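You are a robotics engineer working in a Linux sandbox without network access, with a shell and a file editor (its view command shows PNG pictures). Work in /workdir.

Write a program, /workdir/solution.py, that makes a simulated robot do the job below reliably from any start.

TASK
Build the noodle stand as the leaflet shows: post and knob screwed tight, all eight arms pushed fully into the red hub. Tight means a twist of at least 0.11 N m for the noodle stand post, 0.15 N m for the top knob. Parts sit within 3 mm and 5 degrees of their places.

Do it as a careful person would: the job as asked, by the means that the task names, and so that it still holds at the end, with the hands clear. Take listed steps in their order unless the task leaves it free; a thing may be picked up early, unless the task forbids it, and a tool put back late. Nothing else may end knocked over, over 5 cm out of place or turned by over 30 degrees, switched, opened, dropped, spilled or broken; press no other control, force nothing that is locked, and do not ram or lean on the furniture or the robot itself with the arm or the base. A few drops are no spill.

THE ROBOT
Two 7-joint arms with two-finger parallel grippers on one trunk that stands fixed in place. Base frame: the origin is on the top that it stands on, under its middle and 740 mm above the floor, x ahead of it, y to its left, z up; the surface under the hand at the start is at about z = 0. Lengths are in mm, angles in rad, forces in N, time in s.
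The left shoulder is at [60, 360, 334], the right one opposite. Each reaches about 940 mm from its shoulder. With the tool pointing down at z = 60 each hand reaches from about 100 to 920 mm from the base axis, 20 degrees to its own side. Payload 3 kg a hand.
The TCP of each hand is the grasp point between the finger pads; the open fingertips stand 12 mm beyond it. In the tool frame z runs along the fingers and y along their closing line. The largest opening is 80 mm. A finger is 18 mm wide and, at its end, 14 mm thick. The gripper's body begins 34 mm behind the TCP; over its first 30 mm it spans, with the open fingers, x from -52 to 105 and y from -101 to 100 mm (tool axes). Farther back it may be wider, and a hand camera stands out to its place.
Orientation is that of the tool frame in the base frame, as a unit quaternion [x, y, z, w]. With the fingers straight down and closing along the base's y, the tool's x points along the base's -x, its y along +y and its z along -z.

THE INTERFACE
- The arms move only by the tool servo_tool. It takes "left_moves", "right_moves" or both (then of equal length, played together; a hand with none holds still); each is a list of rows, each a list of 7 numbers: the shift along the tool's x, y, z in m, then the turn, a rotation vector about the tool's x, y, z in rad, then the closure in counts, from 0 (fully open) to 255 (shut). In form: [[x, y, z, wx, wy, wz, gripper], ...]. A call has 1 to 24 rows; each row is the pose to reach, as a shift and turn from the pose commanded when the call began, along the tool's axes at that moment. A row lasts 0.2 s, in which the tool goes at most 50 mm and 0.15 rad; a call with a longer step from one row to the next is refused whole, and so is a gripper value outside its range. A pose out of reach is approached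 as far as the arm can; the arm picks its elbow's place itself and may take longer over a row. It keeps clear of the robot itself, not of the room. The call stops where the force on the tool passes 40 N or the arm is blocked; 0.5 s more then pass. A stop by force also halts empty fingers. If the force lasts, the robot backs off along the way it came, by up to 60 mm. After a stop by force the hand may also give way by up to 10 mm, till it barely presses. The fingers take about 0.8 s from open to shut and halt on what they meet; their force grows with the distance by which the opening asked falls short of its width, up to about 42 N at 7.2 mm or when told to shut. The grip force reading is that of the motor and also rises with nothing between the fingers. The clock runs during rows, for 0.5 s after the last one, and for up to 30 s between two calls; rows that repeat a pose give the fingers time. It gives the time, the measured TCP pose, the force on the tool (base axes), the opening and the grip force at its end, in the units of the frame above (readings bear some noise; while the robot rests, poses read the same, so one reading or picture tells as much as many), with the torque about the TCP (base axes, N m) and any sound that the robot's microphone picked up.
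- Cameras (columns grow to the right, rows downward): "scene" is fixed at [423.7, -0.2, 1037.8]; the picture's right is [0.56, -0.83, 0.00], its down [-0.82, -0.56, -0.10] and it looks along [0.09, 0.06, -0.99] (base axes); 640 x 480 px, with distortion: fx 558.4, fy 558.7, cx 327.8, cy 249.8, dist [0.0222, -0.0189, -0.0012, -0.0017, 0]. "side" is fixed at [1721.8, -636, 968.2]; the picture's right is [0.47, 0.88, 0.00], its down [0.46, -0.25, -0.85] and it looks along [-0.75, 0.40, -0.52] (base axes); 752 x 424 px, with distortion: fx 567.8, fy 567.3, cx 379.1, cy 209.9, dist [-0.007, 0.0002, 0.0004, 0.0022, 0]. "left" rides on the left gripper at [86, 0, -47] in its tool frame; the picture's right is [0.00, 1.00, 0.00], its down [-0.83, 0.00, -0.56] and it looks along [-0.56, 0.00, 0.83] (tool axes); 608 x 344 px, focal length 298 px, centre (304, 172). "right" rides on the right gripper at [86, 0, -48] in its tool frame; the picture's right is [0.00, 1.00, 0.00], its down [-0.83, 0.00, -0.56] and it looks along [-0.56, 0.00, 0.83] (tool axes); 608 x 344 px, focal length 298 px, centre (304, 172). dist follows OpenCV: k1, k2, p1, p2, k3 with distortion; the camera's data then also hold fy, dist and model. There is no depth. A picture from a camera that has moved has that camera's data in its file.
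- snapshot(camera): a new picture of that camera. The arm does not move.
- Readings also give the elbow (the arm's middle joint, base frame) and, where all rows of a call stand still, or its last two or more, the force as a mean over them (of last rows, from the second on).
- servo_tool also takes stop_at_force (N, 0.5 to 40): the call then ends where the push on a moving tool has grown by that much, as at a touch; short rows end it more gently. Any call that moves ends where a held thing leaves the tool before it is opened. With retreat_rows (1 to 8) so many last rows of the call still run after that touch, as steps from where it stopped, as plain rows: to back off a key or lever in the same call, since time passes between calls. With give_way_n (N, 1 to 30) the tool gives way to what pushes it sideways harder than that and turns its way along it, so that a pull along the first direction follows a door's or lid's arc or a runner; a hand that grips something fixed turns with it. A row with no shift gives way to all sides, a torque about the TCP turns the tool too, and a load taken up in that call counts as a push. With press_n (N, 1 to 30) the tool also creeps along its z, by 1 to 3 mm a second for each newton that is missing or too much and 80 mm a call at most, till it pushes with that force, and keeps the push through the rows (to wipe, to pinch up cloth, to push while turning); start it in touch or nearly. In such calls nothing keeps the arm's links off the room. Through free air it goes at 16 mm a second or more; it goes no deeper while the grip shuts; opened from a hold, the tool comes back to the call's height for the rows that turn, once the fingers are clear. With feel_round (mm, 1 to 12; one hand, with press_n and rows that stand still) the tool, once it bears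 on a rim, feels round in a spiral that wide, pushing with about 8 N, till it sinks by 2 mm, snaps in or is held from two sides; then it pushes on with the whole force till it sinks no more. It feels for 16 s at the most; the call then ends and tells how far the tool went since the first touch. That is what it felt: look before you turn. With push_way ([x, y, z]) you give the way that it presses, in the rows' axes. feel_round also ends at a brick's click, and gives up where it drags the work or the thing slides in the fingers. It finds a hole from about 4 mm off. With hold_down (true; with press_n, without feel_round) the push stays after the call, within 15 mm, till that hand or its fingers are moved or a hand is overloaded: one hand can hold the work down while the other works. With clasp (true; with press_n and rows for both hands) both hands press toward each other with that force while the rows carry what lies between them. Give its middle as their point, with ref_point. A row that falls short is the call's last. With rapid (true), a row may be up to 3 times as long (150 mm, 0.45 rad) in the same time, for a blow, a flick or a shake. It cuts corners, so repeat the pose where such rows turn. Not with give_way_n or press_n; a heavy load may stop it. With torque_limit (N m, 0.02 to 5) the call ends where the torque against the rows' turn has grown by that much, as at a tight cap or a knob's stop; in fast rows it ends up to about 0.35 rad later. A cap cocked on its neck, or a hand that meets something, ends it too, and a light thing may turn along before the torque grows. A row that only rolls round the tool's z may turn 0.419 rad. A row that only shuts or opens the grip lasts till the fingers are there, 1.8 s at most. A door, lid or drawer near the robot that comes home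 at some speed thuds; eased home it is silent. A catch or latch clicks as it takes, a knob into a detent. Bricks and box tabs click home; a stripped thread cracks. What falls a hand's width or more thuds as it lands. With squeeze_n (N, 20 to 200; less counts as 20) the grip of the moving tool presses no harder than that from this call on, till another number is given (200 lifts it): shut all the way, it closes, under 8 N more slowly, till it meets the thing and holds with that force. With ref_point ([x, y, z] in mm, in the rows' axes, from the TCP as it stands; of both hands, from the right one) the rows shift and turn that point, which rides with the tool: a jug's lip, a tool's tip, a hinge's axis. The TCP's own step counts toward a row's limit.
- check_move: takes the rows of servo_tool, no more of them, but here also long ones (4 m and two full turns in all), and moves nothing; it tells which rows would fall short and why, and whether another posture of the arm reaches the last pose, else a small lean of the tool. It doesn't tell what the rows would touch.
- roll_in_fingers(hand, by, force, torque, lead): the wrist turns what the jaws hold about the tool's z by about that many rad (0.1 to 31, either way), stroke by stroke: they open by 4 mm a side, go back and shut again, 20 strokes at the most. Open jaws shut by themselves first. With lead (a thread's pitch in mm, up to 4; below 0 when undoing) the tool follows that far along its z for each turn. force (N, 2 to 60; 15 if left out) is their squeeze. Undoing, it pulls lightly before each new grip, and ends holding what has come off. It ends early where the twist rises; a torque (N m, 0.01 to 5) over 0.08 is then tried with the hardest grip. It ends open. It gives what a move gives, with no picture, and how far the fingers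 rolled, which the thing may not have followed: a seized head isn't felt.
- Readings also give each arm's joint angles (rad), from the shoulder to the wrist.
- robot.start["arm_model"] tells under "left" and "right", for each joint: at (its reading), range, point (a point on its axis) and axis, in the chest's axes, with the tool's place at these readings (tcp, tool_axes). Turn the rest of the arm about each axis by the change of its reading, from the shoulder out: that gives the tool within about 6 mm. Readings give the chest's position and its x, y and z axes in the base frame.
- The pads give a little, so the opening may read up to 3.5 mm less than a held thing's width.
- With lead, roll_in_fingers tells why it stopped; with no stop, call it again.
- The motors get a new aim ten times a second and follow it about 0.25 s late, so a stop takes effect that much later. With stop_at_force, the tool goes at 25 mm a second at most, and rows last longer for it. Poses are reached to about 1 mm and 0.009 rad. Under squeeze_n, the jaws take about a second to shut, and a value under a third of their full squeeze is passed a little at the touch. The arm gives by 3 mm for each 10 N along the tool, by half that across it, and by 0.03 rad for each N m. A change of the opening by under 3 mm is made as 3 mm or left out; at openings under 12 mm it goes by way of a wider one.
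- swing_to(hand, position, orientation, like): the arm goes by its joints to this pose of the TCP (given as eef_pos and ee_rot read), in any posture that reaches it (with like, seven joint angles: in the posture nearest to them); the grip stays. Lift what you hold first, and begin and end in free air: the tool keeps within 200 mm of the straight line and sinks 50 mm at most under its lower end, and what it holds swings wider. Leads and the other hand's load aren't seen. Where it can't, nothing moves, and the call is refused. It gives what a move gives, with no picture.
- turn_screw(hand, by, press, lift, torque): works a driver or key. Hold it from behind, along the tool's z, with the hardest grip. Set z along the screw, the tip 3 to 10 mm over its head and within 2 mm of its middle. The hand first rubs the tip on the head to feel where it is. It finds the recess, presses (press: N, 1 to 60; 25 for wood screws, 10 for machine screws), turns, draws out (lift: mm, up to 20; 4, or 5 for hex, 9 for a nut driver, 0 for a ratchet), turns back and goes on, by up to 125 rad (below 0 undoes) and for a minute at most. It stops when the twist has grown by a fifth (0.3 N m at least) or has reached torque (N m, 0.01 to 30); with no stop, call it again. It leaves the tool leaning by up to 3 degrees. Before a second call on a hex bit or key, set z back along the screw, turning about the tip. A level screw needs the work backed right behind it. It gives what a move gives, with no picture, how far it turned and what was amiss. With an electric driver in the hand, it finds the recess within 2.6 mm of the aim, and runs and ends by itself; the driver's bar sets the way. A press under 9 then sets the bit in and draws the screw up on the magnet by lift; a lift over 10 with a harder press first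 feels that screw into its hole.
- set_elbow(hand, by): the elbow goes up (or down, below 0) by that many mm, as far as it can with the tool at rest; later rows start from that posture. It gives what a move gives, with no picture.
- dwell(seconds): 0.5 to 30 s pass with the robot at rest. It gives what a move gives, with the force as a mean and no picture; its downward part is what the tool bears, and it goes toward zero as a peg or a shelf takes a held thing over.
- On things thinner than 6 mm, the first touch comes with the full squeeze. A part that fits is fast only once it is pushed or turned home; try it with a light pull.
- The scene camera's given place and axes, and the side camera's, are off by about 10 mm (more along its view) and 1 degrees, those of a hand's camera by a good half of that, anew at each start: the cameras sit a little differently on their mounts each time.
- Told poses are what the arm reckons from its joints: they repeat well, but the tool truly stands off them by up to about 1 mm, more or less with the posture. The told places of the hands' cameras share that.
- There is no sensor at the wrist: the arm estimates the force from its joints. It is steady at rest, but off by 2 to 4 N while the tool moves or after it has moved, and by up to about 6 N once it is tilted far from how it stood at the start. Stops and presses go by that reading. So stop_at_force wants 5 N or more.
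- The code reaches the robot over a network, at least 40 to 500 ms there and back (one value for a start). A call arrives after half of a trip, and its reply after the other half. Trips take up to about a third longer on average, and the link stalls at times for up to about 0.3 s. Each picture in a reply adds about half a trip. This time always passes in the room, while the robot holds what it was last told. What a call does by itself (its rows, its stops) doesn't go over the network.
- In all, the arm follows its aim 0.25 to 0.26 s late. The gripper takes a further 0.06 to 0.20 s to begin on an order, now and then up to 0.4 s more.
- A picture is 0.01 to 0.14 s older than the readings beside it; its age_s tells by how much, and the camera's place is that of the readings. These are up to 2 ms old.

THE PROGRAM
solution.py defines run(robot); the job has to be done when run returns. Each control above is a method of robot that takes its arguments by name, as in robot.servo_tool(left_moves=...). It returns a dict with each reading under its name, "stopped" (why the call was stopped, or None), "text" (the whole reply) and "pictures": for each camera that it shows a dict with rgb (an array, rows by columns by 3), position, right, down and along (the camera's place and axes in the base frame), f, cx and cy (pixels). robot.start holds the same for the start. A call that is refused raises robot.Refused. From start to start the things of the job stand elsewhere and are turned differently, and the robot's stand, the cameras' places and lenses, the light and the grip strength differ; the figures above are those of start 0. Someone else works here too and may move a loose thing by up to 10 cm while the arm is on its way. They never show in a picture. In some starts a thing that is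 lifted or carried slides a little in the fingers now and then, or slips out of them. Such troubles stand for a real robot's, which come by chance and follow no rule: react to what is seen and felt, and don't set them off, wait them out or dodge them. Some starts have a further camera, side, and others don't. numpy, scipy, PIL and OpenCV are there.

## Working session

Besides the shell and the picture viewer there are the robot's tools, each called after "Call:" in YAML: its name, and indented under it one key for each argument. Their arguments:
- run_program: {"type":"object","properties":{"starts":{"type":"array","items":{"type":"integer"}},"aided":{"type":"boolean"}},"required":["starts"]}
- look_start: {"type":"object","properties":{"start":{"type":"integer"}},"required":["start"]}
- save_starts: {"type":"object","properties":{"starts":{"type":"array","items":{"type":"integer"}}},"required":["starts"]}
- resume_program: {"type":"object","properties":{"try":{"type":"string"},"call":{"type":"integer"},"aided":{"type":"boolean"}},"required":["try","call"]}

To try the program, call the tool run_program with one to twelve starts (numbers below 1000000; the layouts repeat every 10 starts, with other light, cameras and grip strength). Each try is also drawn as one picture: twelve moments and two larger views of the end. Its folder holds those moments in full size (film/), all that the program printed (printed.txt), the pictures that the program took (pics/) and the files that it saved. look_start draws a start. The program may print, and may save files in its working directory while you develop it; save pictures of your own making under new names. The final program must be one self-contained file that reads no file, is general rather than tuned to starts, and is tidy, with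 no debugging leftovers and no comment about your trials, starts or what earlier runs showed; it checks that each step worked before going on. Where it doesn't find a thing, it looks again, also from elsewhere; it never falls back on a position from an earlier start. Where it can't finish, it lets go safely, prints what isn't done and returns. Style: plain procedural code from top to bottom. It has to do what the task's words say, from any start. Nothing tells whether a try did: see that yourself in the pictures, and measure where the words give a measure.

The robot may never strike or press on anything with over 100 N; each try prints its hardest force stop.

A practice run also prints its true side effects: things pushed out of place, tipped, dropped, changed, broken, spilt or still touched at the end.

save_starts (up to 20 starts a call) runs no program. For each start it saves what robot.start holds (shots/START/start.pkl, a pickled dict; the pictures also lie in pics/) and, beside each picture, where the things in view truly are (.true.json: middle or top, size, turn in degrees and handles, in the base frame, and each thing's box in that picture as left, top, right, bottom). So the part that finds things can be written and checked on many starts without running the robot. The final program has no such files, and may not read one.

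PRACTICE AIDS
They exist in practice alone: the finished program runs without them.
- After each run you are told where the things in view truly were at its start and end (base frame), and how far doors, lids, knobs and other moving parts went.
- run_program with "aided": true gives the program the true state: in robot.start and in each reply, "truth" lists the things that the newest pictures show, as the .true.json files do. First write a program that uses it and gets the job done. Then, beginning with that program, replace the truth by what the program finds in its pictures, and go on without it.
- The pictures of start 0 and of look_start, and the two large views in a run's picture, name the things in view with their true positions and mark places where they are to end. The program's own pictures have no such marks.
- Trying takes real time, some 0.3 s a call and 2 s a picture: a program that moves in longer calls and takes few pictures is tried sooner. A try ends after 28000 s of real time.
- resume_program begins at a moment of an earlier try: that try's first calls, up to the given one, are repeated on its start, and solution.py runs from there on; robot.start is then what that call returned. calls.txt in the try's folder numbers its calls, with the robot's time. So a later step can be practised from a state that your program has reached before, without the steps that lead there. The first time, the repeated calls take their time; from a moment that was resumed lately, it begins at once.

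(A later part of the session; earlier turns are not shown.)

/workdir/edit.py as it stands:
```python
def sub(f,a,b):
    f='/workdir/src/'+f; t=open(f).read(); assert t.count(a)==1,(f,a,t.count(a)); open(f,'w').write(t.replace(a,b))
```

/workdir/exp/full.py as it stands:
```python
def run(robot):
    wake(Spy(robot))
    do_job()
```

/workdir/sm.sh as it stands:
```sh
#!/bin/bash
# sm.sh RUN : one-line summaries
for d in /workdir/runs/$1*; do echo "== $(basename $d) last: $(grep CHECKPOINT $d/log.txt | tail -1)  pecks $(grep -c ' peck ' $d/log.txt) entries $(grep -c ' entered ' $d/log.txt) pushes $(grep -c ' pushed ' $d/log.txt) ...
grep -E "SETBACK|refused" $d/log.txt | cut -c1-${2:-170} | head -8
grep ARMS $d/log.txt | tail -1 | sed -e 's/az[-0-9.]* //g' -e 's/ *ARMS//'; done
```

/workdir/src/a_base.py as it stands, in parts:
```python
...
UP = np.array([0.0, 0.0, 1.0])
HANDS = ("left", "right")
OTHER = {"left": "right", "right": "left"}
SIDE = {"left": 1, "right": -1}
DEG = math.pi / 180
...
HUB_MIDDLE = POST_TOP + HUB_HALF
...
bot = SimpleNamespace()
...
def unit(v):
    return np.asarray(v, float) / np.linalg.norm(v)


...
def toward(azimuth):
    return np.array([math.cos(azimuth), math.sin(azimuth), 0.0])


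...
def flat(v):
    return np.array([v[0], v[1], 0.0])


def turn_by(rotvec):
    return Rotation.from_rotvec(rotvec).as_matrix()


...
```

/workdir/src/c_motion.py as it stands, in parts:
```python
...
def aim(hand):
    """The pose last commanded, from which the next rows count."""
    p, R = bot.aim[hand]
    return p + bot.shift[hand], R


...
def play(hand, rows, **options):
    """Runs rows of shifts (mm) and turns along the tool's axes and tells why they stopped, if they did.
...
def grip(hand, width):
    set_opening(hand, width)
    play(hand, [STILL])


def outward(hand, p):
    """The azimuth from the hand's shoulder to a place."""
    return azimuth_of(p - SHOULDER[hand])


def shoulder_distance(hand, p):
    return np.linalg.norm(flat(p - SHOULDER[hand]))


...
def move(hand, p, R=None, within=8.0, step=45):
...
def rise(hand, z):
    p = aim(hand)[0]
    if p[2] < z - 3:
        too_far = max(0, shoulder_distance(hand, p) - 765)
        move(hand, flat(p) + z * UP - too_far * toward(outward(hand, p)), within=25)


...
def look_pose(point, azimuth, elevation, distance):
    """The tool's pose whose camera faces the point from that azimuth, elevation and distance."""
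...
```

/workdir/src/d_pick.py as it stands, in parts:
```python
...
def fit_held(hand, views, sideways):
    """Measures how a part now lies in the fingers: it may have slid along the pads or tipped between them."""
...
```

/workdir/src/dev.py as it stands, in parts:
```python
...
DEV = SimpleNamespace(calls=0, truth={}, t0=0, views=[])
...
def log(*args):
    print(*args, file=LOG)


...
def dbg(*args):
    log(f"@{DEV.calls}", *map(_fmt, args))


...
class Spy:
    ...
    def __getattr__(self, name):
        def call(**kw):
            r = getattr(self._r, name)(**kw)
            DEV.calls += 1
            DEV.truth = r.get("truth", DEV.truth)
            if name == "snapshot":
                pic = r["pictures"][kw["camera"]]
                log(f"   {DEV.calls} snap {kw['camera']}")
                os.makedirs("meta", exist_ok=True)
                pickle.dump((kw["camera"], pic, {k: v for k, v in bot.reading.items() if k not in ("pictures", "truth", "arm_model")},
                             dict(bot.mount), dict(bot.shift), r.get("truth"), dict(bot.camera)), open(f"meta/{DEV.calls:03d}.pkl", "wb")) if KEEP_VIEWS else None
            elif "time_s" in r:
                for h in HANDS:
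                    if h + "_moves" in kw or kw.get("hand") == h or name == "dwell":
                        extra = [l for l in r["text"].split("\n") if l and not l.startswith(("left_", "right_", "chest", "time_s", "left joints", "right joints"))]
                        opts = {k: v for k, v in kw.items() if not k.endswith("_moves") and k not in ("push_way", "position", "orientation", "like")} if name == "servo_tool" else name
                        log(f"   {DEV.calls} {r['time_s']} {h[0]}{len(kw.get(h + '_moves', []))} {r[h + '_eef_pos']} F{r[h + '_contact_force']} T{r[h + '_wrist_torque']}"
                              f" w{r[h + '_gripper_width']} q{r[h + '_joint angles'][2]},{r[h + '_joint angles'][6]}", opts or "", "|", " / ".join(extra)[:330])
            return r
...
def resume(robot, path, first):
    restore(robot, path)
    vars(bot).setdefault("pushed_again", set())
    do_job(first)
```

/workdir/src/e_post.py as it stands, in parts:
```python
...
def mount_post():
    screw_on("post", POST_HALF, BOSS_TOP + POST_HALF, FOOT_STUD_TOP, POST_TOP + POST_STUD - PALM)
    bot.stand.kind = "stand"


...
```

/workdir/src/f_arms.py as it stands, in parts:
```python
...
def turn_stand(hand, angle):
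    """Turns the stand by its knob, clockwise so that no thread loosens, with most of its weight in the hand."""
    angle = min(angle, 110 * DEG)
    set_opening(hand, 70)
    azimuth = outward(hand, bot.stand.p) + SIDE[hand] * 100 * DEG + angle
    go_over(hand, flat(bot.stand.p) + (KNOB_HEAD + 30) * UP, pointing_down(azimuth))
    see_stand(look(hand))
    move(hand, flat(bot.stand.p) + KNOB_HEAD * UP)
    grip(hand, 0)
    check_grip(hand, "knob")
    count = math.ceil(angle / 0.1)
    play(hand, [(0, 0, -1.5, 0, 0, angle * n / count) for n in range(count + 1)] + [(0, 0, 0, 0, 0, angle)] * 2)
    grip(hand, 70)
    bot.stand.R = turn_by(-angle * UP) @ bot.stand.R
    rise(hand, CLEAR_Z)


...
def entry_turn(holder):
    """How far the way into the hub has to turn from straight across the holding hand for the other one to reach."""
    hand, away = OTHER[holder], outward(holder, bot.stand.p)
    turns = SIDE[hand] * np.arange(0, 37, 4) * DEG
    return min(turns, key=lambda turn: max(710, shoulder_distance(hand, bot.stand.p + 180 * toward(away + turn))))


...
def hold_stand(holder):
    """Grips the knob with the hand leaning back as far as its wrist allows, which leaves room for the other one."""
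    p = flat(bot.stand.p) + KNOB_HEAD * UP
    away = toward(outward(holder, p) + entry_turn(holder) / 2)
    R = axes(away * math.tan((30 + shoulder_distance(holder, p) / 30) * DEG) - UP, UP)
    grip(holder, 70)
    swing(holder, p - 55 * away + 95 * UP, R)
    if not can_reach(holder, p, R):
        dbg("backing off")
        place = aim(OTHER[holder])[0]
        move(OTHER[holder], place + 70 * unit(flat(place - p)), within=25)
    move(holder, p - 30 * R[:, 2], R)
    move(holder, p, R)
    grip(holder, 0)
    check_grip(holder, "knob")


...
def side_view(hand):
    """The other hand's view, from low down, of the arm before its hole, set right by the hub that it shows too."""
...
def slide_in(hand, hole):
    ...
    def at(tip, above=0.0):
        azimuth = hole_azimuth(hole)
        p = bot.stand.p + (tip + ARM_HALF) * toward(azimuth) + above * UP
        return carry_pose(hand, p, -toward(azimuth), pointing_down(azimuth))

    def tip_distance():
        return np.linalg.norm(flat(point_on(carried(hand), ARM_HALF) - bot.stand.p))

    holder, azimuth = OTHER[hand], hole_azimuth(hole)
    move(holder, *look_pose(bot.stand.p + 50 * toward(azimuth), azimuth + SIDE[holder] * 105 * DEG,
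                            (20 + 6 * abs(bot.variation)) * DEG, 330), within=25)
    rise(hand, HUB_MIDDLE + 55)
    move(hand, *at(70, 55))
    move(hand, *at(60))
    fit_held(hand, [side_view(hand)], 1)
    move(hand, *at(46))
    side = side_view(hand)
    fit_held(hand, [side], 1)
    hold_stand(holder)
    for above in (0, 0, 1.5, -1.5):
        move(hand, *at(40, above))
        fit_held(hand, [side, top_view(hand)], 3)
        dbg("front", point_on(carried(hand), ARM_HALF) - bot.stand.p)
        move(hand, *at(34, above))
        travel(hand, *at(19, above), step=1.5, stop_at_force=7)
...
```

```bash
cd /workdir && python3 - <<'E'
from edit import sub
sub('f_arms.py','(30 + shoulder_distance(holder, p) / 30)','(28 + shoulder_distance(holder, p) / 30)')
sub('f_arms.py','''        dbg("backing off")
        place = aim(OTHER[holder])[0]
        move(OTHER[holder], place + 70 * unit(flat(place - p)), within=25)
''','''        dbg("backing off")
        place = aim(OTHER[holder])[0]
        move(OTHER[holder], place + 45 * unit(flat(place - p)), within=25)
''')
sub('f_arms.py','''    move(holder, *look_pose(bot.stand.p + 50 * toward(azimuth), azimuth + SIDE[holder] * 105 * DEG,
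                            (20 + 6 * abs(bot.variation)) * DEG, 330), within=25)
    rise(hand, HUB_MIDDLE + 55)
    move(hand, *at(70, 55))
    move(hand, *at(60))
    fit_held(hand, [side_view(hand)], 1)
    move(hand, *at(46))
''','''    across = outward(holder, bot.stand.p) + SIDE[holder] * 105 * DEG + entry_turn(holder) / 2
    elevation = (20 + 6 * abs(bot.variation)) * DEG
    move(holder, *look_pose(bot.stand.p + 50 * toward(azimuth), across, elevation, 330), within=25)
    rise(hand, HUB_MIDDLE + 55)
    move(hand, *at(100, 55))
    move(hand, *at(100))
    fit_held(hand, [side_view(hand)], 1)
    move(hand, *at(92))
''')
sub('f_arms.py','''    play(hand, [(0, 0, -1.5, 0, 0, angle * n / count) for n in range(count + 1)] + [(0, 0, 0, 0, 0, angle)] * 2)
    grip(hand, 70)
    bot.stand.R = turn_by(-angle * UP) @ bot.stand.R
''','''    back = np.clip(flat(bot.home - bot.stand.p), -4, 4)
    x, y, _ = back @ aim(hand)[1]
    shares = np.linspace(0, 1, count + 1)
    play(hand, [(x * s, y * s, -1.5, 0, 0, angle * s) for s in shares] + [(x, y, 0, 0, 0, angle)] * 2)
    grip(hand, 70)
    bot.stand.p, bot.stand.R = bot.stand.p + back, turn_by(-angle * UP) @ bot.stand.R
''')
sub('f_arms.py','''so that no thread loosens, with most of its weight in the hand."""''','''so that no thread loosens, and undoes its creep over the table."""''')
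sub('e_post.py','''    bot.stand.kind = "stand"
''','''    bot.stand.kind, bot.home = "stand", bot.stand.p.copy()
''')
sub('dev.py','vars(bot).setdefault("pushed_again", set())','vars(bot).setdefault("pushed_again", set())\n    vars(bot).setdefault("home", bot.stand.p.copy())')
sub('dev.py','''q{r[h + '_joint angles'][2]},''','''q{r[h + '_joint angles'][2]},{r[h + '_joint angles'][4]},{r[h + '_joint angles'][5]},''')
sub('dev.py','''            DEV.truth = r.get("truth", DEV.truth)
''','''            DEV.truth = r.get("truth", DEV.truth)
            for h in HANDS:
                if h + "_joint angles" in r:
                    q = np.array(r[h + "_joint angles"])
                    lim = np.array(bot.robot.start["arm_model"][h]["range"])
                    m = np.minimum(q - lim[:, 0], lim[:, 1] - q)
                    if (h + "_moves" in kw or kw.get("hand") == h) and (m.min() < 0.08 or abs(q[2]) > 0.9):
                        log(f"@{DEV.calls} EDGE {h} j{m.argmin() + 1} {m.min():.2f} q3 {q[2]:.2f} in",
                            *[f.name for f in traceback.extract_stack()[-6:-1] if f.name not in ("play", "travel", "move")])
''')
E
cat >> sm.sh <<'E'
for d in /workdir/runs/$1*; do echo -n "$(basename $d): back $(grep -c 'backing off' $d/log.txt) reach $(grep -c 'of reach' $d/log.txt) EDGE:"; grep EDGE $d/log.txt | awk '{k=$3" "($5<0.08?$4:"q3")" "$(NF-1)"/"$NF; c[k]++} END{for(k in c) printf " %s x%d;",k,c[k]}'; echo; done
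E
python3 build.py dev exp/full.py
```

```text
1595 lines
```

Call:
run_program:
  starts: [21,27,23,29]
  aided: true

```text
start 21: the program ran to its end; ended at 1554 s after 866 calls; force stops 1, the hardest at 40 N; side effects: none; picture: runs/039_start21/film.png
truly, at the start (base frame, mm): noodle stand foot middle [466.0, 20.0, 20.0], turned -125.0 degrees; arm hub middle [204.0, 63.0, 22.0], turned -148.0 degrees; drying arm middle [694.0, -102.0, 23.0], turned 48.0 degrees; drying arm middle [666.0, -133.0, 23.0], turned 48.0 degrees; drying arm middle [638.0, -164.0, 23.0], turned 48.0 degrees; drying arm middle [610.0, -196.0, 23.0], turned 48.0 degrees; drying arm middle [328.0, 256.0, 23.0], turned -136.0 degrees; drying arm middle [298.0, 227.0, 23.0], turned -136.0 degrees; drying arm middle [268.0, 198.0, 23.0], turned -136.0 degrees; drying arm middle [238.0, 168.0, 23.0], turned -136.0 degrees; noodle stand post middle [576.0, -247.0, 30.0], turned 48.0 degrees; top knob middle [117.0, 148.0, 28.0], turned -59.0 degrees; left noodle board middle [626.0, -183.0, 13.0], turned 138.0 degrees; noodle stand leaflet middle [343.0, -260.0, 133.0], turned 134.0 degrees
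truly, at the end (base frame, mm): noodle stand foot middle [465.0, 20.0, 20.0], turned -123.0 degrees; arm hub middle [465.0, 20.0, 199.0], turned -41.0 degrees; drying arm middle [403.0, -52.0, 196.0], turned -51.0 degrees; drying arm middle [393.0, 82.0, 196.0], turned -141.0 degrees; drying arm middle [527.0, 92.0, 196.0], turned 129.0 degrees; drying arm middle [538.0, -42.0, 196.0], turned 39.0 degrees; drying arm middle [472.0, -75.0, 196.0], turned -165.0 degrees; drying arm middle [458.0, 115.0, 196.0], turned 15.0 degrees; drying arm middle [561.0, 27.0, 196.0], turned -75.0 degrees; drying arm middle [370.0, 12.0, 196.0], turned 106.0 degrees; noodle stand post middle [465.0, 20.0, 126.0], turned -126.0 degrees; top knob middle [465.0, 20.0, 231.0], turned 49.0 degrees; small yellow t-shirt middle [528.0, -575.0, 38.0], its own corners (two of the hem, then the upper outer ends) [[519.0, -567.0, 27.0], [522.0, -589.0, 5.0], [585.0, -548.0, 5.0], [499.0, -661.0, 7.0]], the middle of its top edge [566.0, -623.0, 5.0], 18% lying open; ironing basket middle [535.0, -578.0, 23.0], turned -135.0 degrees; noodle stand leaflet middle [343.0, -260.0, 133.0], turned 134.0 degrees
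the stand is built

start 27: the program ran to its end; ended at 1090 s after 734 calls; force stops 0; side effects: none; picture: runs/039_start27/film.png
truly, at the start (base frame, mm): noodle stand foot middle [523.0, -104.0, 20.0], turned -173.0 degrees; arm hub middle [390.0, 76.0, 22.0], turned -111.0 degrees; drying arm middle [626.0, -380.0, 23.0], turned -3.0 degrees; drying arm middle [584.0, -378.0, 23.0], turned -3.0 degrees; drying arm middle [542.0, -376.0, 23.0], turned -3.0 degrees; drying arm middle [500.0, -375.0, 23.0], turned -3.0 degrees; drying arm middle [618.0, 152.0, 23.0], turned 179.0 degrees; drying arm middle [576.0, 153.0, 23.0], turned 179.0 degrees; drying arm middle [534.0, 154.0, 23.0], turned 179.0 degrees; drying arm middle [492.0, 155.0, 23.0], turned 179.0 degrees; noodle stand post middle [439.0, -381.0, 30.0], turned -3.0 degrees; top knob middle [430.0, 238.0, 28.0], turned 9.0 degrees; left noodle board middle [520.0, -380.0, 13.0], turned 87.0 degrees; right noodle board middle [513.0, 158.0, 11.0], turned 89.0 degrees
truly, at the end (base frame, mm): noodle stand foot middle [526.0, -105.0, 20.0], turned -100.0 degrees; arm hub middle [527.0, -105.0, 199.0], turned 82.0 degrees; drying arm middle [621.0, -118.0, 196.0], turned 71.0 degrees; drying arm middle [514.0, -199.0, 196.0], turned -19.0 degrees; drying arm middle [432.0, -92.0, 196.0], turned -108.0 degrees; drying arm middle [540.0, -10.0, 196.0], turned 161.0 degrees; drying arm middle [603.0, -47.0, 196.0], turned 138.0 degrees; drying arm middle [585.0, -180.0, 196.0], turned 49.0 degrees; drying arm middle [469.0, -29.0, 196.0], turned -132.0 degrees; drying arm middle [452.0, -163.0, 196.0], turned -42.0 degrees; noodle stand post middle [526.0, -105.0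, 126.0], turned -68.0 degrees; top knob middle [526.0, -105.0, 231.0], turned -61.0 degrees; left noodle board middle [521.0, -379.0, 13.0], turned 87.0 degrees; small yellow t-shirt middle [167.0, -579.0, 38.0], its own corners (two of the hem, then the upper outer ends) [[167.0, -568.0, 27.0], [153.0, -586.0, 5.0], [226.0, -602.0, 5.0], [85.0, -620.0, 7.0]], the middle of its top edge [160.0, -641.0, 5.0], 18% lying open; ironing basket middle [170.0, -587.0, 23.0], turned -180.0 degrees
the stand is built

start 23: the program ran to its end; ended at 1009 s after 698 calls; force stops 0; side effects: none; picture: runs/039_start23/film.png
truly, at the start (base frame, mm): noodle stand foot middle [475.0, -120.0, 20.0], turned 82.0 degrees; arm hub middle [427.0, 85.0, 22.0], turned 90.0 degrees; drying arm middle [609.0, -372.0, 23.0], turned 2.0 degrees; drying arm middle [567.0, -374.0, 23.0], turned 2.0 degrees; drying arm middle [525.0, -375.0, 23.0], turned 2.0 degrees; drying arm middle [483.0, -376.0, 23.0], turned 2.0 degrees; drying arm middle [621.0, 151.0, 23.0], turned 180.0 degrees; drying arm middle [579.0, 151.0, 23.0], turned 180.0 degrees; drying arm middle [537.0, 151.0, 23.0], turned 180.0 degrees; drying arm middle [495.0, 151.0, 23.0], turned 180.0 degrees; noodle stand post middle [422.0, -387.0, 30.0], turned 2.0 degrees; top knob middle [409.0, 176.0, 28.0], turned 72.0 degrees; right noodle board middle [515.0, 155.0, 11.0], turned 90.0 degrees; left noodle board middle [503.0, -380.0, 13.0], turned 92.0 degrees
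truly, at the end (base frame, mm): noodle stand foot middle [477.0, -125.0, 20.0], turned -163.0 degrees; arm hub middle [478.0, -125.0, 199.0], turned -61.0 degrees; drying arm middle [569.0, -151.0, 196.0], turned 63.0 degrees; drying arm middle [452.0, -217.0, 196.0], turned -26.0 degrees; drying arm middle [386.0, -98.0, 196.0], turned -117.0 degrees; drying arm middle [503.0, -33.0, 196.0], turned 153.0 degrees; drying arm middle [560.0, -78.0, 196.0], turned 130.0 degrees; drying arm middle [524.0, -208.0, 196.0], turned 40.0 degrees; drying arm middle [395.0, -171.0, 196.0], turned -50.0 degrees; drying arm middle [431.0, -42.0, 196.0], turned -140.0 degrees; noodle stand post middle [477.0, -125.0, 126.0], turned -27.0 degrees; top knob middle [477.0, -125.0, 231.0], turned 35.0 degrees; left noodle board middle [503.0, -380.0, 13.0], turned 92.0 degrees; small yellow t-shirt middle [167.0, -580.0, 38.0], its own corners (two of the hem, then the upper outer ends) [[166.0, -568.0, 27.0], [153.0, -586.0, 5.0], [226.0, -602.0, 5.0], [85.0, -620.0, 7.0]], the middle of its top edge [160.0, -641.0, 5.0], 18% lying open; ironing basket middle [170.0, -587.0, 23.0], turned 180.0 degrees
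the stand is built

start 29: the program ran to its end; ended at 1533 s after 1081 calls; force stops 0; side effects: nt arm5 on the floor; picture: runs/039_start29/film.png
truly, at the start (base frame, mm): noodle stand foot middle [582.0, -100.0, 20.0], turned 108.0 degrees; arm hub middle [437.0, 113.0, 22.0], turned 75.0 degrees; drying arm middle [621.0, -371.0, 23.0], turned 0.0 degrees; drying arm middle [579.0, -371.0, 23.0], turned 0.0 degrees; drying arm middle [537.0, -371.0, 23.0], turned 0.0 degrees; drying arm middle [495.0, -371.0, 23.0], turned 0.0 degrees; drying arm middle [621.0, 151.0, 23.0], turned -180.0 degrees; drying arm middle [579.0, 151.0, 23.0], turned -180.0 degrees; drying arm middle [537.0, 151.0, 23.0], turned -180.0 degrees; drying arm middle [495.0, 151.0, 23.0], turned -180.0 degrees; noodle stand post middle [434.0, -380.0, 30.0], turned 0.0 degrees; top knob middle [455.0, 219.0, 28.0], turned 100.0 degrees; left noodle board middle [515.0, -375.0, 13.0], turned 90.0 degrees; right noodle board middle [515.0, 155.0, 11.0], turned 90.0 degrees; noodle stand leaflet middle [221.0, -41.0, 133.0], turned 103.0 degrees
truly, at the end (base frame, mm): noodle stand foot middle [582.0, -99.0, 20.0], turned -158.0 degrees; arm hub middle [582.0, -99.0, 199.0], turned -81.0 degrees; drying arm middle [487.0, -114.0, 196.0], turned -92.0 degrees; drying arm middle [567.0, -5.0, 196.0], turned 178.0 degrees; drying arm middle [596.0, -194.0, 196.0], turned -2.0 degrees; drying arm middle [676.0, -85.0, 196.0], turned 88.0 degrees; drying arm middle [526.0, -177.0, 196.0], turned -25.0 degrees; drying arm middle [1089.0, -377.0, -734.0], turned 55.0 degrees; drying arm middle [659.0, -155.0, 196.0], turned 65.0 degrees; drying arm middle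 [638.0, -22.0, 196.0], turned 154.0 degrees; noodle stand post middle [582.0, -99.0, 126.0], turned -39.0 degrees; top knob middle [582.0, -99.0, 231.0], turned 46.0 degrees; left noodle board middle [517.0, -375.0, 13.0], turned 90.0 degrees; small yellow t-shirt middle [167.0, -579.0, 38.0], its own corners (two of the hem, then the upper outer ends) [[167.0, -568.0, 27.0], [153.0, -586.0, 5.0], [226.0, -602.0, 5.0], [85.0, -620.0, 7.0]], the middle of its top edge [160.0, -641.0, 5.0], 18% lying open; ironing basket middle [170.0, -587.0, 23.0], turned -180.0 degrees
setback: the arm did not stay in its hole
setback: no loose arm is to be seen
setback: no loose arm is to be seen
setback: no loose arm is to be seen
setback: no loose arm is to be seen
setback: no loose arm is to be seen
not done: arms (7 of 8 arms are in)
```

```bash
cd /workdir; ./sm.sh 039 | sed -e 's/ z196 t92//g'
```

```text
== 039_start21 last: @866 CHECKPOINT 13  pecks 5 entries 8 pushes 8 butts 0
 hub [465.  20. 199.] -41.0 0 | r95.0; r95.0; r95.0; r95.8; r95.3; r95.3; r96.3; r95.3
== 039_start23 last: @698 CHECKPOINT 13  pecks 3 entries 8 pushes 8 butts 0
 hub [ 478. -125.  199.] -61.0 0 | r94.6; r95.6; r95.9; r95.3; r94.5; r94.9; r94.9; r95.4
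== 039_start27 last: @734 CHECKPOINT 13  pecks 5 entries 8 pushes 8 butts 0
 hub [ 527. -105.  199.] 82.0 0 | r94.9; r94.9; r95.9; r95.9; r95.6; r94.8; r95.6; r94.8
== 039_start29 last: @1081 CHECKPOINT 13  pecks 3 entries 11 pushes 8 butts 0
@544 SETBACK mount_arm the arm did not stay in its hole
@808 SETBACK mount_arm no loose arm is to be seen
@875 SETBACK mount_arm no loose arm is to be seen
@942 SETBACK mount_arm no loose arm is to be seen
@1009 SETBACK mount_arm no loose arm is to be seen
@1076 SETBACK mount_arm no loose arm is to be seen
 hub [582. -99. 199.] -81.0 0 | r96.2; r95.2; r96.0; r95.0; r96.0; r95.2; r95.2
039_start21: back 0 reach 1 EDGE: left j4 take/rise x4; left q3 slide_in/hold_stand x16; left q3 take/go_over x1; left q3 take/rise x1; left q3 hold_stand/grip x8; right j7 fetch/pass_across x2; right q3 fetch/pass_across x10; left j4 fetch/take x7; left j4 look_round/look_from x1; left q3 leave_stand/grip x8; left j7 start_thread/turn_about x1; right q3 close_on/grip x4; left j4 take/go_over x4; left q3 pass_across/withdraw x4; left j7 fetch/pass_across x4; left j7 let_go/grip x5; left q3 fetch/take x4;
039_start23: back 0 reach 0 EDGE: right q3 leave_stand/grip x3; right q3 hold_stand/grip x3; right q3 slide_in/hold_stand x3;
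039_start27: back 0 reach 0 EDGE: left q3 screw_home/rise x1; left q3 go_over/rise x1;
039_start29: back 0 reach 0 EDGE: right q3 clear_hands/grip x1; right q3 leave_stand/grip x4; right q3 hold_stand/grip x4; right q3 hold_stand/swing x4; right q3 slide_in/hold_stand x8; right q3 mount_arm/leave_stand x4; right q3 persist/clear_hands x1;
```

```bash
cd /workdir && wc -l src/*.py && cat src/a_base.py src/c_motion.py
```

```text
  112 src/a_base.py
  244 src/b_vision.py
  253 src/c_motion.py
  308 src/d_pick.py
  115 src/dev.py
  200 src/e_post.py
  257 src/f_arms.py
   97 src/g_main.py
 1586 total
"""Builds the noodle stand in the leaflet's order: post, hub, knob, a cross of four arms, the other four.

Lengths are in mm and angles in rad. A pose is a place p and a matrix R whose columns are its axes.
A part is a pose with a kind; its z axis points to the stud (post), the head (knob) or the tenon (arm).
"""
import math
from types import SimpleNamespace

import cv2
import numpy as np
from scipy.ndimage import gaussian_filter1d, map_coordinates
from scipy.spatial.transform import Rotation

UP = np.array([0.0, 0.0, 1.0])
HANDS = ("left", "right")
OTHER = {"left": "right", "right": "left"}
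SIDE = {"left": 1, "right": -1}
DEG = math.pi / 180

# Measures of the parts.
BOSS_TOP, FOOT_STUD_TOP = 26.0, 40.0
POST_HALF, POST_STUD = 80.0, 40.0
HUB_HALF, HUB_FACE = 13.0, 29.0
KNOB_HALF = 19.0
ARM_HALF, TENON = 84.0, 18.0
POST_TOP = BOSS_TOP + 2 * POST_HALF
HUB_MIDDLE = POST_TOP + HUB_HALF
KNOB_MIDDLE = HUB_MIDDLE + HUB_HALF + KNOB_HALF
KNOB_HEAD = KNOB_MIDDLE + 6
SEAT = HUB_FACE - TENON

# Measures of the hand.
CAMERA_IN_TOOL = np.array([86.0, 0.0, -47.0])
CAMERA_LEAN = 34.2 * DEG
PALM = 34.0
CLEAR_Z = 320.0
SHOULDER = {hand: np.array([60.0, 360.0 * SIDE[hand], 334.0]) for hand in HANDS}
MEETING = np.array([450.0, 0.0, 390.0])
STILL = (0, 0, 0, 0, 0, 0)

# The robot, its last readings and what has been found out about it and about the table.
bot = SimpleNamespace()


class Setback(Exception):
    """A step did not work out and may be tried again."""


# ---------------------------------------------------------------- geometry

def unit(v):
    return np.asarray(v, float) / np.linalg.norm(v)


def wrap(angle, period=2 * math.pi):
    return (angle + period / 2) % period - period / 2


def toward(azimuth):
    return np.array([math.cos(azimuth), math.sin(azimuth), 0.0])


def azimuth_of(v):
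    return math.atan2(v[1], v[0])


def flat(v):
    return np.array([v[0], v[1], 0.0])


def turn_by(rotvec):
    return Rotation.from_rotvec(rotvec).as_matrix()


def turn_of(R):
    return Rotation.from_matrix(R).as_rotvec()


def turn_between(a, b):
    """The shortest rotation vector that takes the unit vector a to b."""
    axis = np.cross(a, b)
    sine = np.linalg.norm(axis)
    return axis * math.atan2(sine, a @ b) / max(sine, 1e-9)


def axes(z, x):
    """Axes with the given z, and x as near to the given one as may be."""
    z = unit(z)
    x = unit(x - z * (x @ z))
    return np.column_stack([x, np.cross(z, x), z])


def pointing_down(azimuth):
    """The tool's axes with the fingers down and the camera's side toward the azimuth."""
    return axes(-UP, toward(azimuth))


def make_part(kind, p, R):
    return SimpleNamespace(kind=kind, p=np.array(p, float), R=R, score=0.0)


def point_on(part, height):
    return part.p + part.R[:, 2] * height


def in_frame(part, p, R):
    return make_part(part.kind, R.T @ (part.p - p), R.T @ part.R)


def from_frame(part, p, R):
    return make_part(part.kind, p + R @ part.p, R @ part.R)


# ---------------------------------------------------------------- moving

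def note_pose(hand):
    R = Rotation.from_quat(bot.reading[hand + "_ee_rot"]).as_matrix()
    bot.told[hand] = np.array(bot.reading[hand + "_eef_pos"]), R


def pose(hand):
    p, R = bot.told[hand]
    return p + bot.shift[hand], R


def aim(hand):
    """The pose last commanded, from which the next rows count."""
    p, R = bot.aim[hand]
    return p + bot.shift[hand], R


def opening(hand):
    return bot.reading[hand + "_gripper_width"]


def play(hand, rows, **options):
    """Runs rows of shifts (mm) and turns along the tool's axes and tells why they stopped, if they did.

    The commanded pose is not told. It is reckoned from the rows and drawn toward the readings, which scatter.
    """
    p, R = bot.aim[hand]
    p, R = p + R @ rows[-1][:3], R @ turn_by(rows[-1][3:])
    moves = [[float(v) for v in (*np.divide(row[:3], 1000), *row[3:])] + [bot.closure[hand]] for row in rows]
    bot.reading = bot.robot.servo_tool(**{hand + "_moves": moves}, **options)
    note_pose(hand)
    shift, turn = bot.told[hand][0] - p, turn_of(R.T @ bot.told[hand][1])
    lost = bot.reading["stopped"] or "press_n" in options or np.linalg.norm(shift) + 100 * np.linalg.norm(turn) > 4
    gain = 1.0 if lost else 0.3 if np.any(rows[-1]) else 0.0
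    bot.aim[hand] = p + gain * shift, R @ turn_by(gain * turn)
    return bot.reading["stopped"]


def set_opening(hand, width):
    """Takes effect with the hand's next rows."""
    bot.closure[hand] = round(255 * (1 - min(width, 80) / 80))


def grip(hand, width):
    set_opening(hand, width)
    play(hand, [STILL])


def outward(hand, p):
    """The azimuth from the hand's shoulder to a place."""
    return azimuth_of(p - SHOULDER[hand])


def shoulder_distance(hand, p):
    return np.linalg.norm(flat(p - SHOULDER[hand]))


def wrist_middle(hand, p):
    """The azimuth of the camera's side at which the wrist can roll equally far both ways."""
    return outward(hand, p) + 135 * DEG * SIDE[hand]


def lean_and_roll(hand, p, R):
    lean = turn_between(-UP, R[:, 2])
    middle = wrist_middle(hand, p)
    return lean, middle + wrap(azimuth_of((turn_by(-lean) @ R)[:, 0]) - middle)


def roll_left(hand, way):
    """How far the wrist can still roll clockwise (way 1) or back (way -1)."""
    low, high = bot.robot.start["arm_model"][hand]["range"][6]
    angle = bot.reading[hand + "_joint angles"][6]
    return (angle - low if way * SIDE[hand] > 0 else high - angle) - 0.2


def travel(hand, p, R, step=45, **options):
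    """Moves in a line, rolling the way that the wrist can, and tells why it stopped, if it did."""
    for _ in range(5):
        p0, R0 = aim(hand)
        (lean0, roll0), (lean1, roll1) = lean_and_roll(hand, p0, R0), lean_and_roll(hand, p, R)
        turn = np.linalg.norm(lean1 - lean0) + abs(roll1 - roll0)
        count = max(1, math.ceil(np.linalg.norm(p - p0) / step), math.ceil(turn / 0.125))
        rows = []
        for share in np.arange(1, min(count, 24) + 1) / count:
            turned = turn_by(lean0 + (lean1 - lean0) * share) @ pointing_down(roll0 + (roll1 - roll0) * share)
            rows.append((*(R0.T @ (p - p0) * share), *turn_of(R0.T @ turned)))
        stopped = play(hand, rows, **options)
        if stopped or count <= 24:
            break
    return stopped


def miss_of(hand, p, R):
    """How far the tool is from a pose, with a turn counted at 100 mm from the TCP."""
    p0, R0 = pose(hand)
    return np.linalg.norm(p - p0) + 100 * np.linalg.norm(turn_of(R0.T @ R))


def move(hand, p, R=None, within=8.0, step=45):
    R = aim(hand)[1] if R is None else R
    for _ in range(2):
        stopped = travel(hand, p, R, step)
        if stopped:
            raise Setback(f"the {hand} hand was stopped: {stopped}")
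        if miss_of(hand, p, R) < within:
            return
        if "out of reach" in bot.reading["text"]:
            break
    raise Setback(f"the {hand} hand does not reach {np.round(p)}")


def can_reach(hand, p, R):
    p0, R0 = aim(hand)
    row = [float(v) for v in (*(R0.T @ (p - p0) / 1000), *turn_of(R0.T @ R))] + [bot.closure[hand]]
    return "fall short" not in bot.robot.check_move(**{hand + "_moves": [row]})["text"]


def swing(hand, p, R):
    """Goes by the joints, which takes out the twist that the arm gathers in straight moves."""
    roll = lean_and_roll(hand, p, R)[1] - wrist_middle(hand, p)
    reach = (shoulder_distance(hand, p) - 420) / 380
    like = [-SIDE[hand] * outward(hand, p), reach - 0.25, 0, 2.35 - 1.3 * reach, 0, 1.1, SIDE[hand] * roll - 0.785]
    told = p - bot.shift[hand]
    try:
        bot.reading = bot.robot.swing_to(hand=hand, position=told.tolist(), like=like,
                                         orientation=Rotation.from_matrix(R).as_quat().tolist())
    except bot.robot.Refused:
        dbg("swing refused", hand, p, str(sys.exc_info()[1]))
        move(hand, p, R, within=25)
        return
    note_pose(hand)
    bot.aim[hand] = bot.told[hand]
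    if miss_of(hand, p, R) > 25:
        raise Setback(f"the {hand} hand does not reach {np.round(p)}")


def rise(hand, z):
    p = aim(hand)[0]
    if p[2] < z - 3:
        too_far = max(0, shoulder_distance(hand, p) - 765)
        move(hand, flat(p) + z * UP - too_far * toward(outward(hand, p)), within=25)


def go_over(hand, p, R, z=CLEAR_Z):
    """Moves to a pose by way of a height at which nothing stands."""
    rise(hand, z)
    swing(hand, flat(p) + max(z, p[2]) * UP, R)
    if p[2] < z:
        move(hand, p, R)


def park(hand):
    place = np.array([430.0, 560.0 * SIDE[hand], CLEAR_Z])
    if np.linalg.norm(pose(hand)[0] - place) > 20:
        go_over(hand, place, pointing_down(SIDE[hand] * 90 * DEG))


def tool_pose_for(held, p, R):
    """The tool's pose that puts a held part at the given pose."""
    turned = R @ held.R.T
    return p - turned @ held.p, turned


# ---------------------------------------------------------------- looking

def finger_hulls(hand, view):
    p, R = pose(hand)
    inner = opening(hand) / 2 + 0.5
    finger = np.array([(x, y, z) for x in (-1, 1) for y, z in ((0, 12), (14, 12), (0, -20), (24, -20))], float)
    finger = finger * (10, 1, 1) + (0, inner, 0)
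    return [hull_of(project(view, (finger * (1, side, 1)) @ R.T + p)) for side in (-1, 1)]


def look(hand):
    view = make_view(bot.robot.snapshot(camera=hand)["pictures"][hand])
    bot.told[hand] = tool_pose_for(bot.camera[hand], view.p, view.R)
    view.p += bot.shift[hand]
    view = remounted(view, bot.mount[hand])
    view.hidden = finger_hulls(hand, view)
    return view


def look_from(hand, p, R):
    """A view from the pose, or from as near to it as the arm gets."""
    if miss_of(hand, p, R) > 8 and travel(hand, p, R):
        raise Setback(f"the {hand} hand was stopped: {bot.reading['stopped']}")
    return look(hand)


def look_pose(point, azimuth, elevation, distance):
    """The tool's pose whose camera faces the point from that azimuth, elevation and distance."""
    def downward(angle):
        return -toward(azimuth) * math.cos(angle) - UP * math.sin(angle)

    R = axes(downward(elevation + CAMERA_LEAN), toward(azimuth))
    return point - downward(elevation) * distance - R @ CAMERA_IN_TOOL, R


def own_side(hand):
    """The azimuth from the foot to the hand's board."""
    return bot.front + SIDE[hand] * 90 * DEG


def mount_and_foot(views, foot):
    """Fits the camera's place on the hand, and the foot's on the table, to all views at once."""
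    stiffness = np.diag(1 / np.array([10, 10, 10, 0.02, 0.02, 0.02, 30, 30, 2.0]) ** 2)
    moved = np.zeros(9)
    for reach in (30, 24, 18, 12, 9, 6, 4, 3, 2, 2, 2):
        normal, pull = stiffness.copy(), -stiffness @ moved
        for view in views:
            view = remounted(view, moved[:6])
            points, miss, slope, clear, _ = find_edges(make_part("foot", foot.p + moved[6:], foot.R), view, reach)
            J = np.hstack([-slope @ view.R, -np.cross(points - view.p, slope) @ view.R, slope])
            weighted = J.T * edge_weights(miss, clear, reach)
            normal += weighted @ J
            pull += weighted @ miss
        moved += np.linalg.solve(normal, pull)
    foot = make_part("foot", foot.p + moved[6:], foot.R)
    foot.score = min(match(foot, remounted(view, moved[:6]))[0] for view in views)
    return moved[:6], foot


def calibrate(hand, foot):
    """Finds how the hand's camera truly sits, from views all round the foot; gives the foot's place."""
    bot.mount[hand], views = np.zeros(6), []
    for turn, elevation, distance, aside in ((0, 58, 270, 0), (70, 66, 260, 60), (0, 76, 230, -50),
                                             (-25, 34, 220, 50), (-80, 62, 240, -60), (-50, 56, 170, 0)):
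        azimuth = own_side(hand) + SIDE[hand] * turn * DEG
        p, R = look_pose(foot.p + 10 * UP + aside * toward(azimuth + 90 * DEG), azimuth, elevation * DEG, distance)
        if not views:
            go_over(hand, p, R)
        views.append(look_from(hand, p, R))
        if len(views) == 1:
            foot = nearest(detect("foot", views, 0.4), foot.p, 200)
            foot = make_part("foot", on_level(views[0], project(views[0], foot.p[None]), 0)[0], foot.R)
    bot.mount[hand], foot = mount_and_foot(views, foot)
    dbg("calibrate", hand, bot.mount[hand][:3], bot.mount[hand][3:] / DEG, foot)
    if foot.score < 0.6:
        raise Setback("the views of the foot do not agree")
    return foot


def nearest(parts, p, within):
    parts = [part for part in parts if np.linalg.norm(flat(part.p - p)) < within]
    if not parts:
        raise Setback(f"nothing like the part is seen near {np.round(p[:2])}")
    return min(parts, key=lambda part: np.linalg.norm(flat(part.p - p)))


def room_view():
    return make_view(bot.robot.snapshot(camera="scene")["pictures"]["scene"])
```

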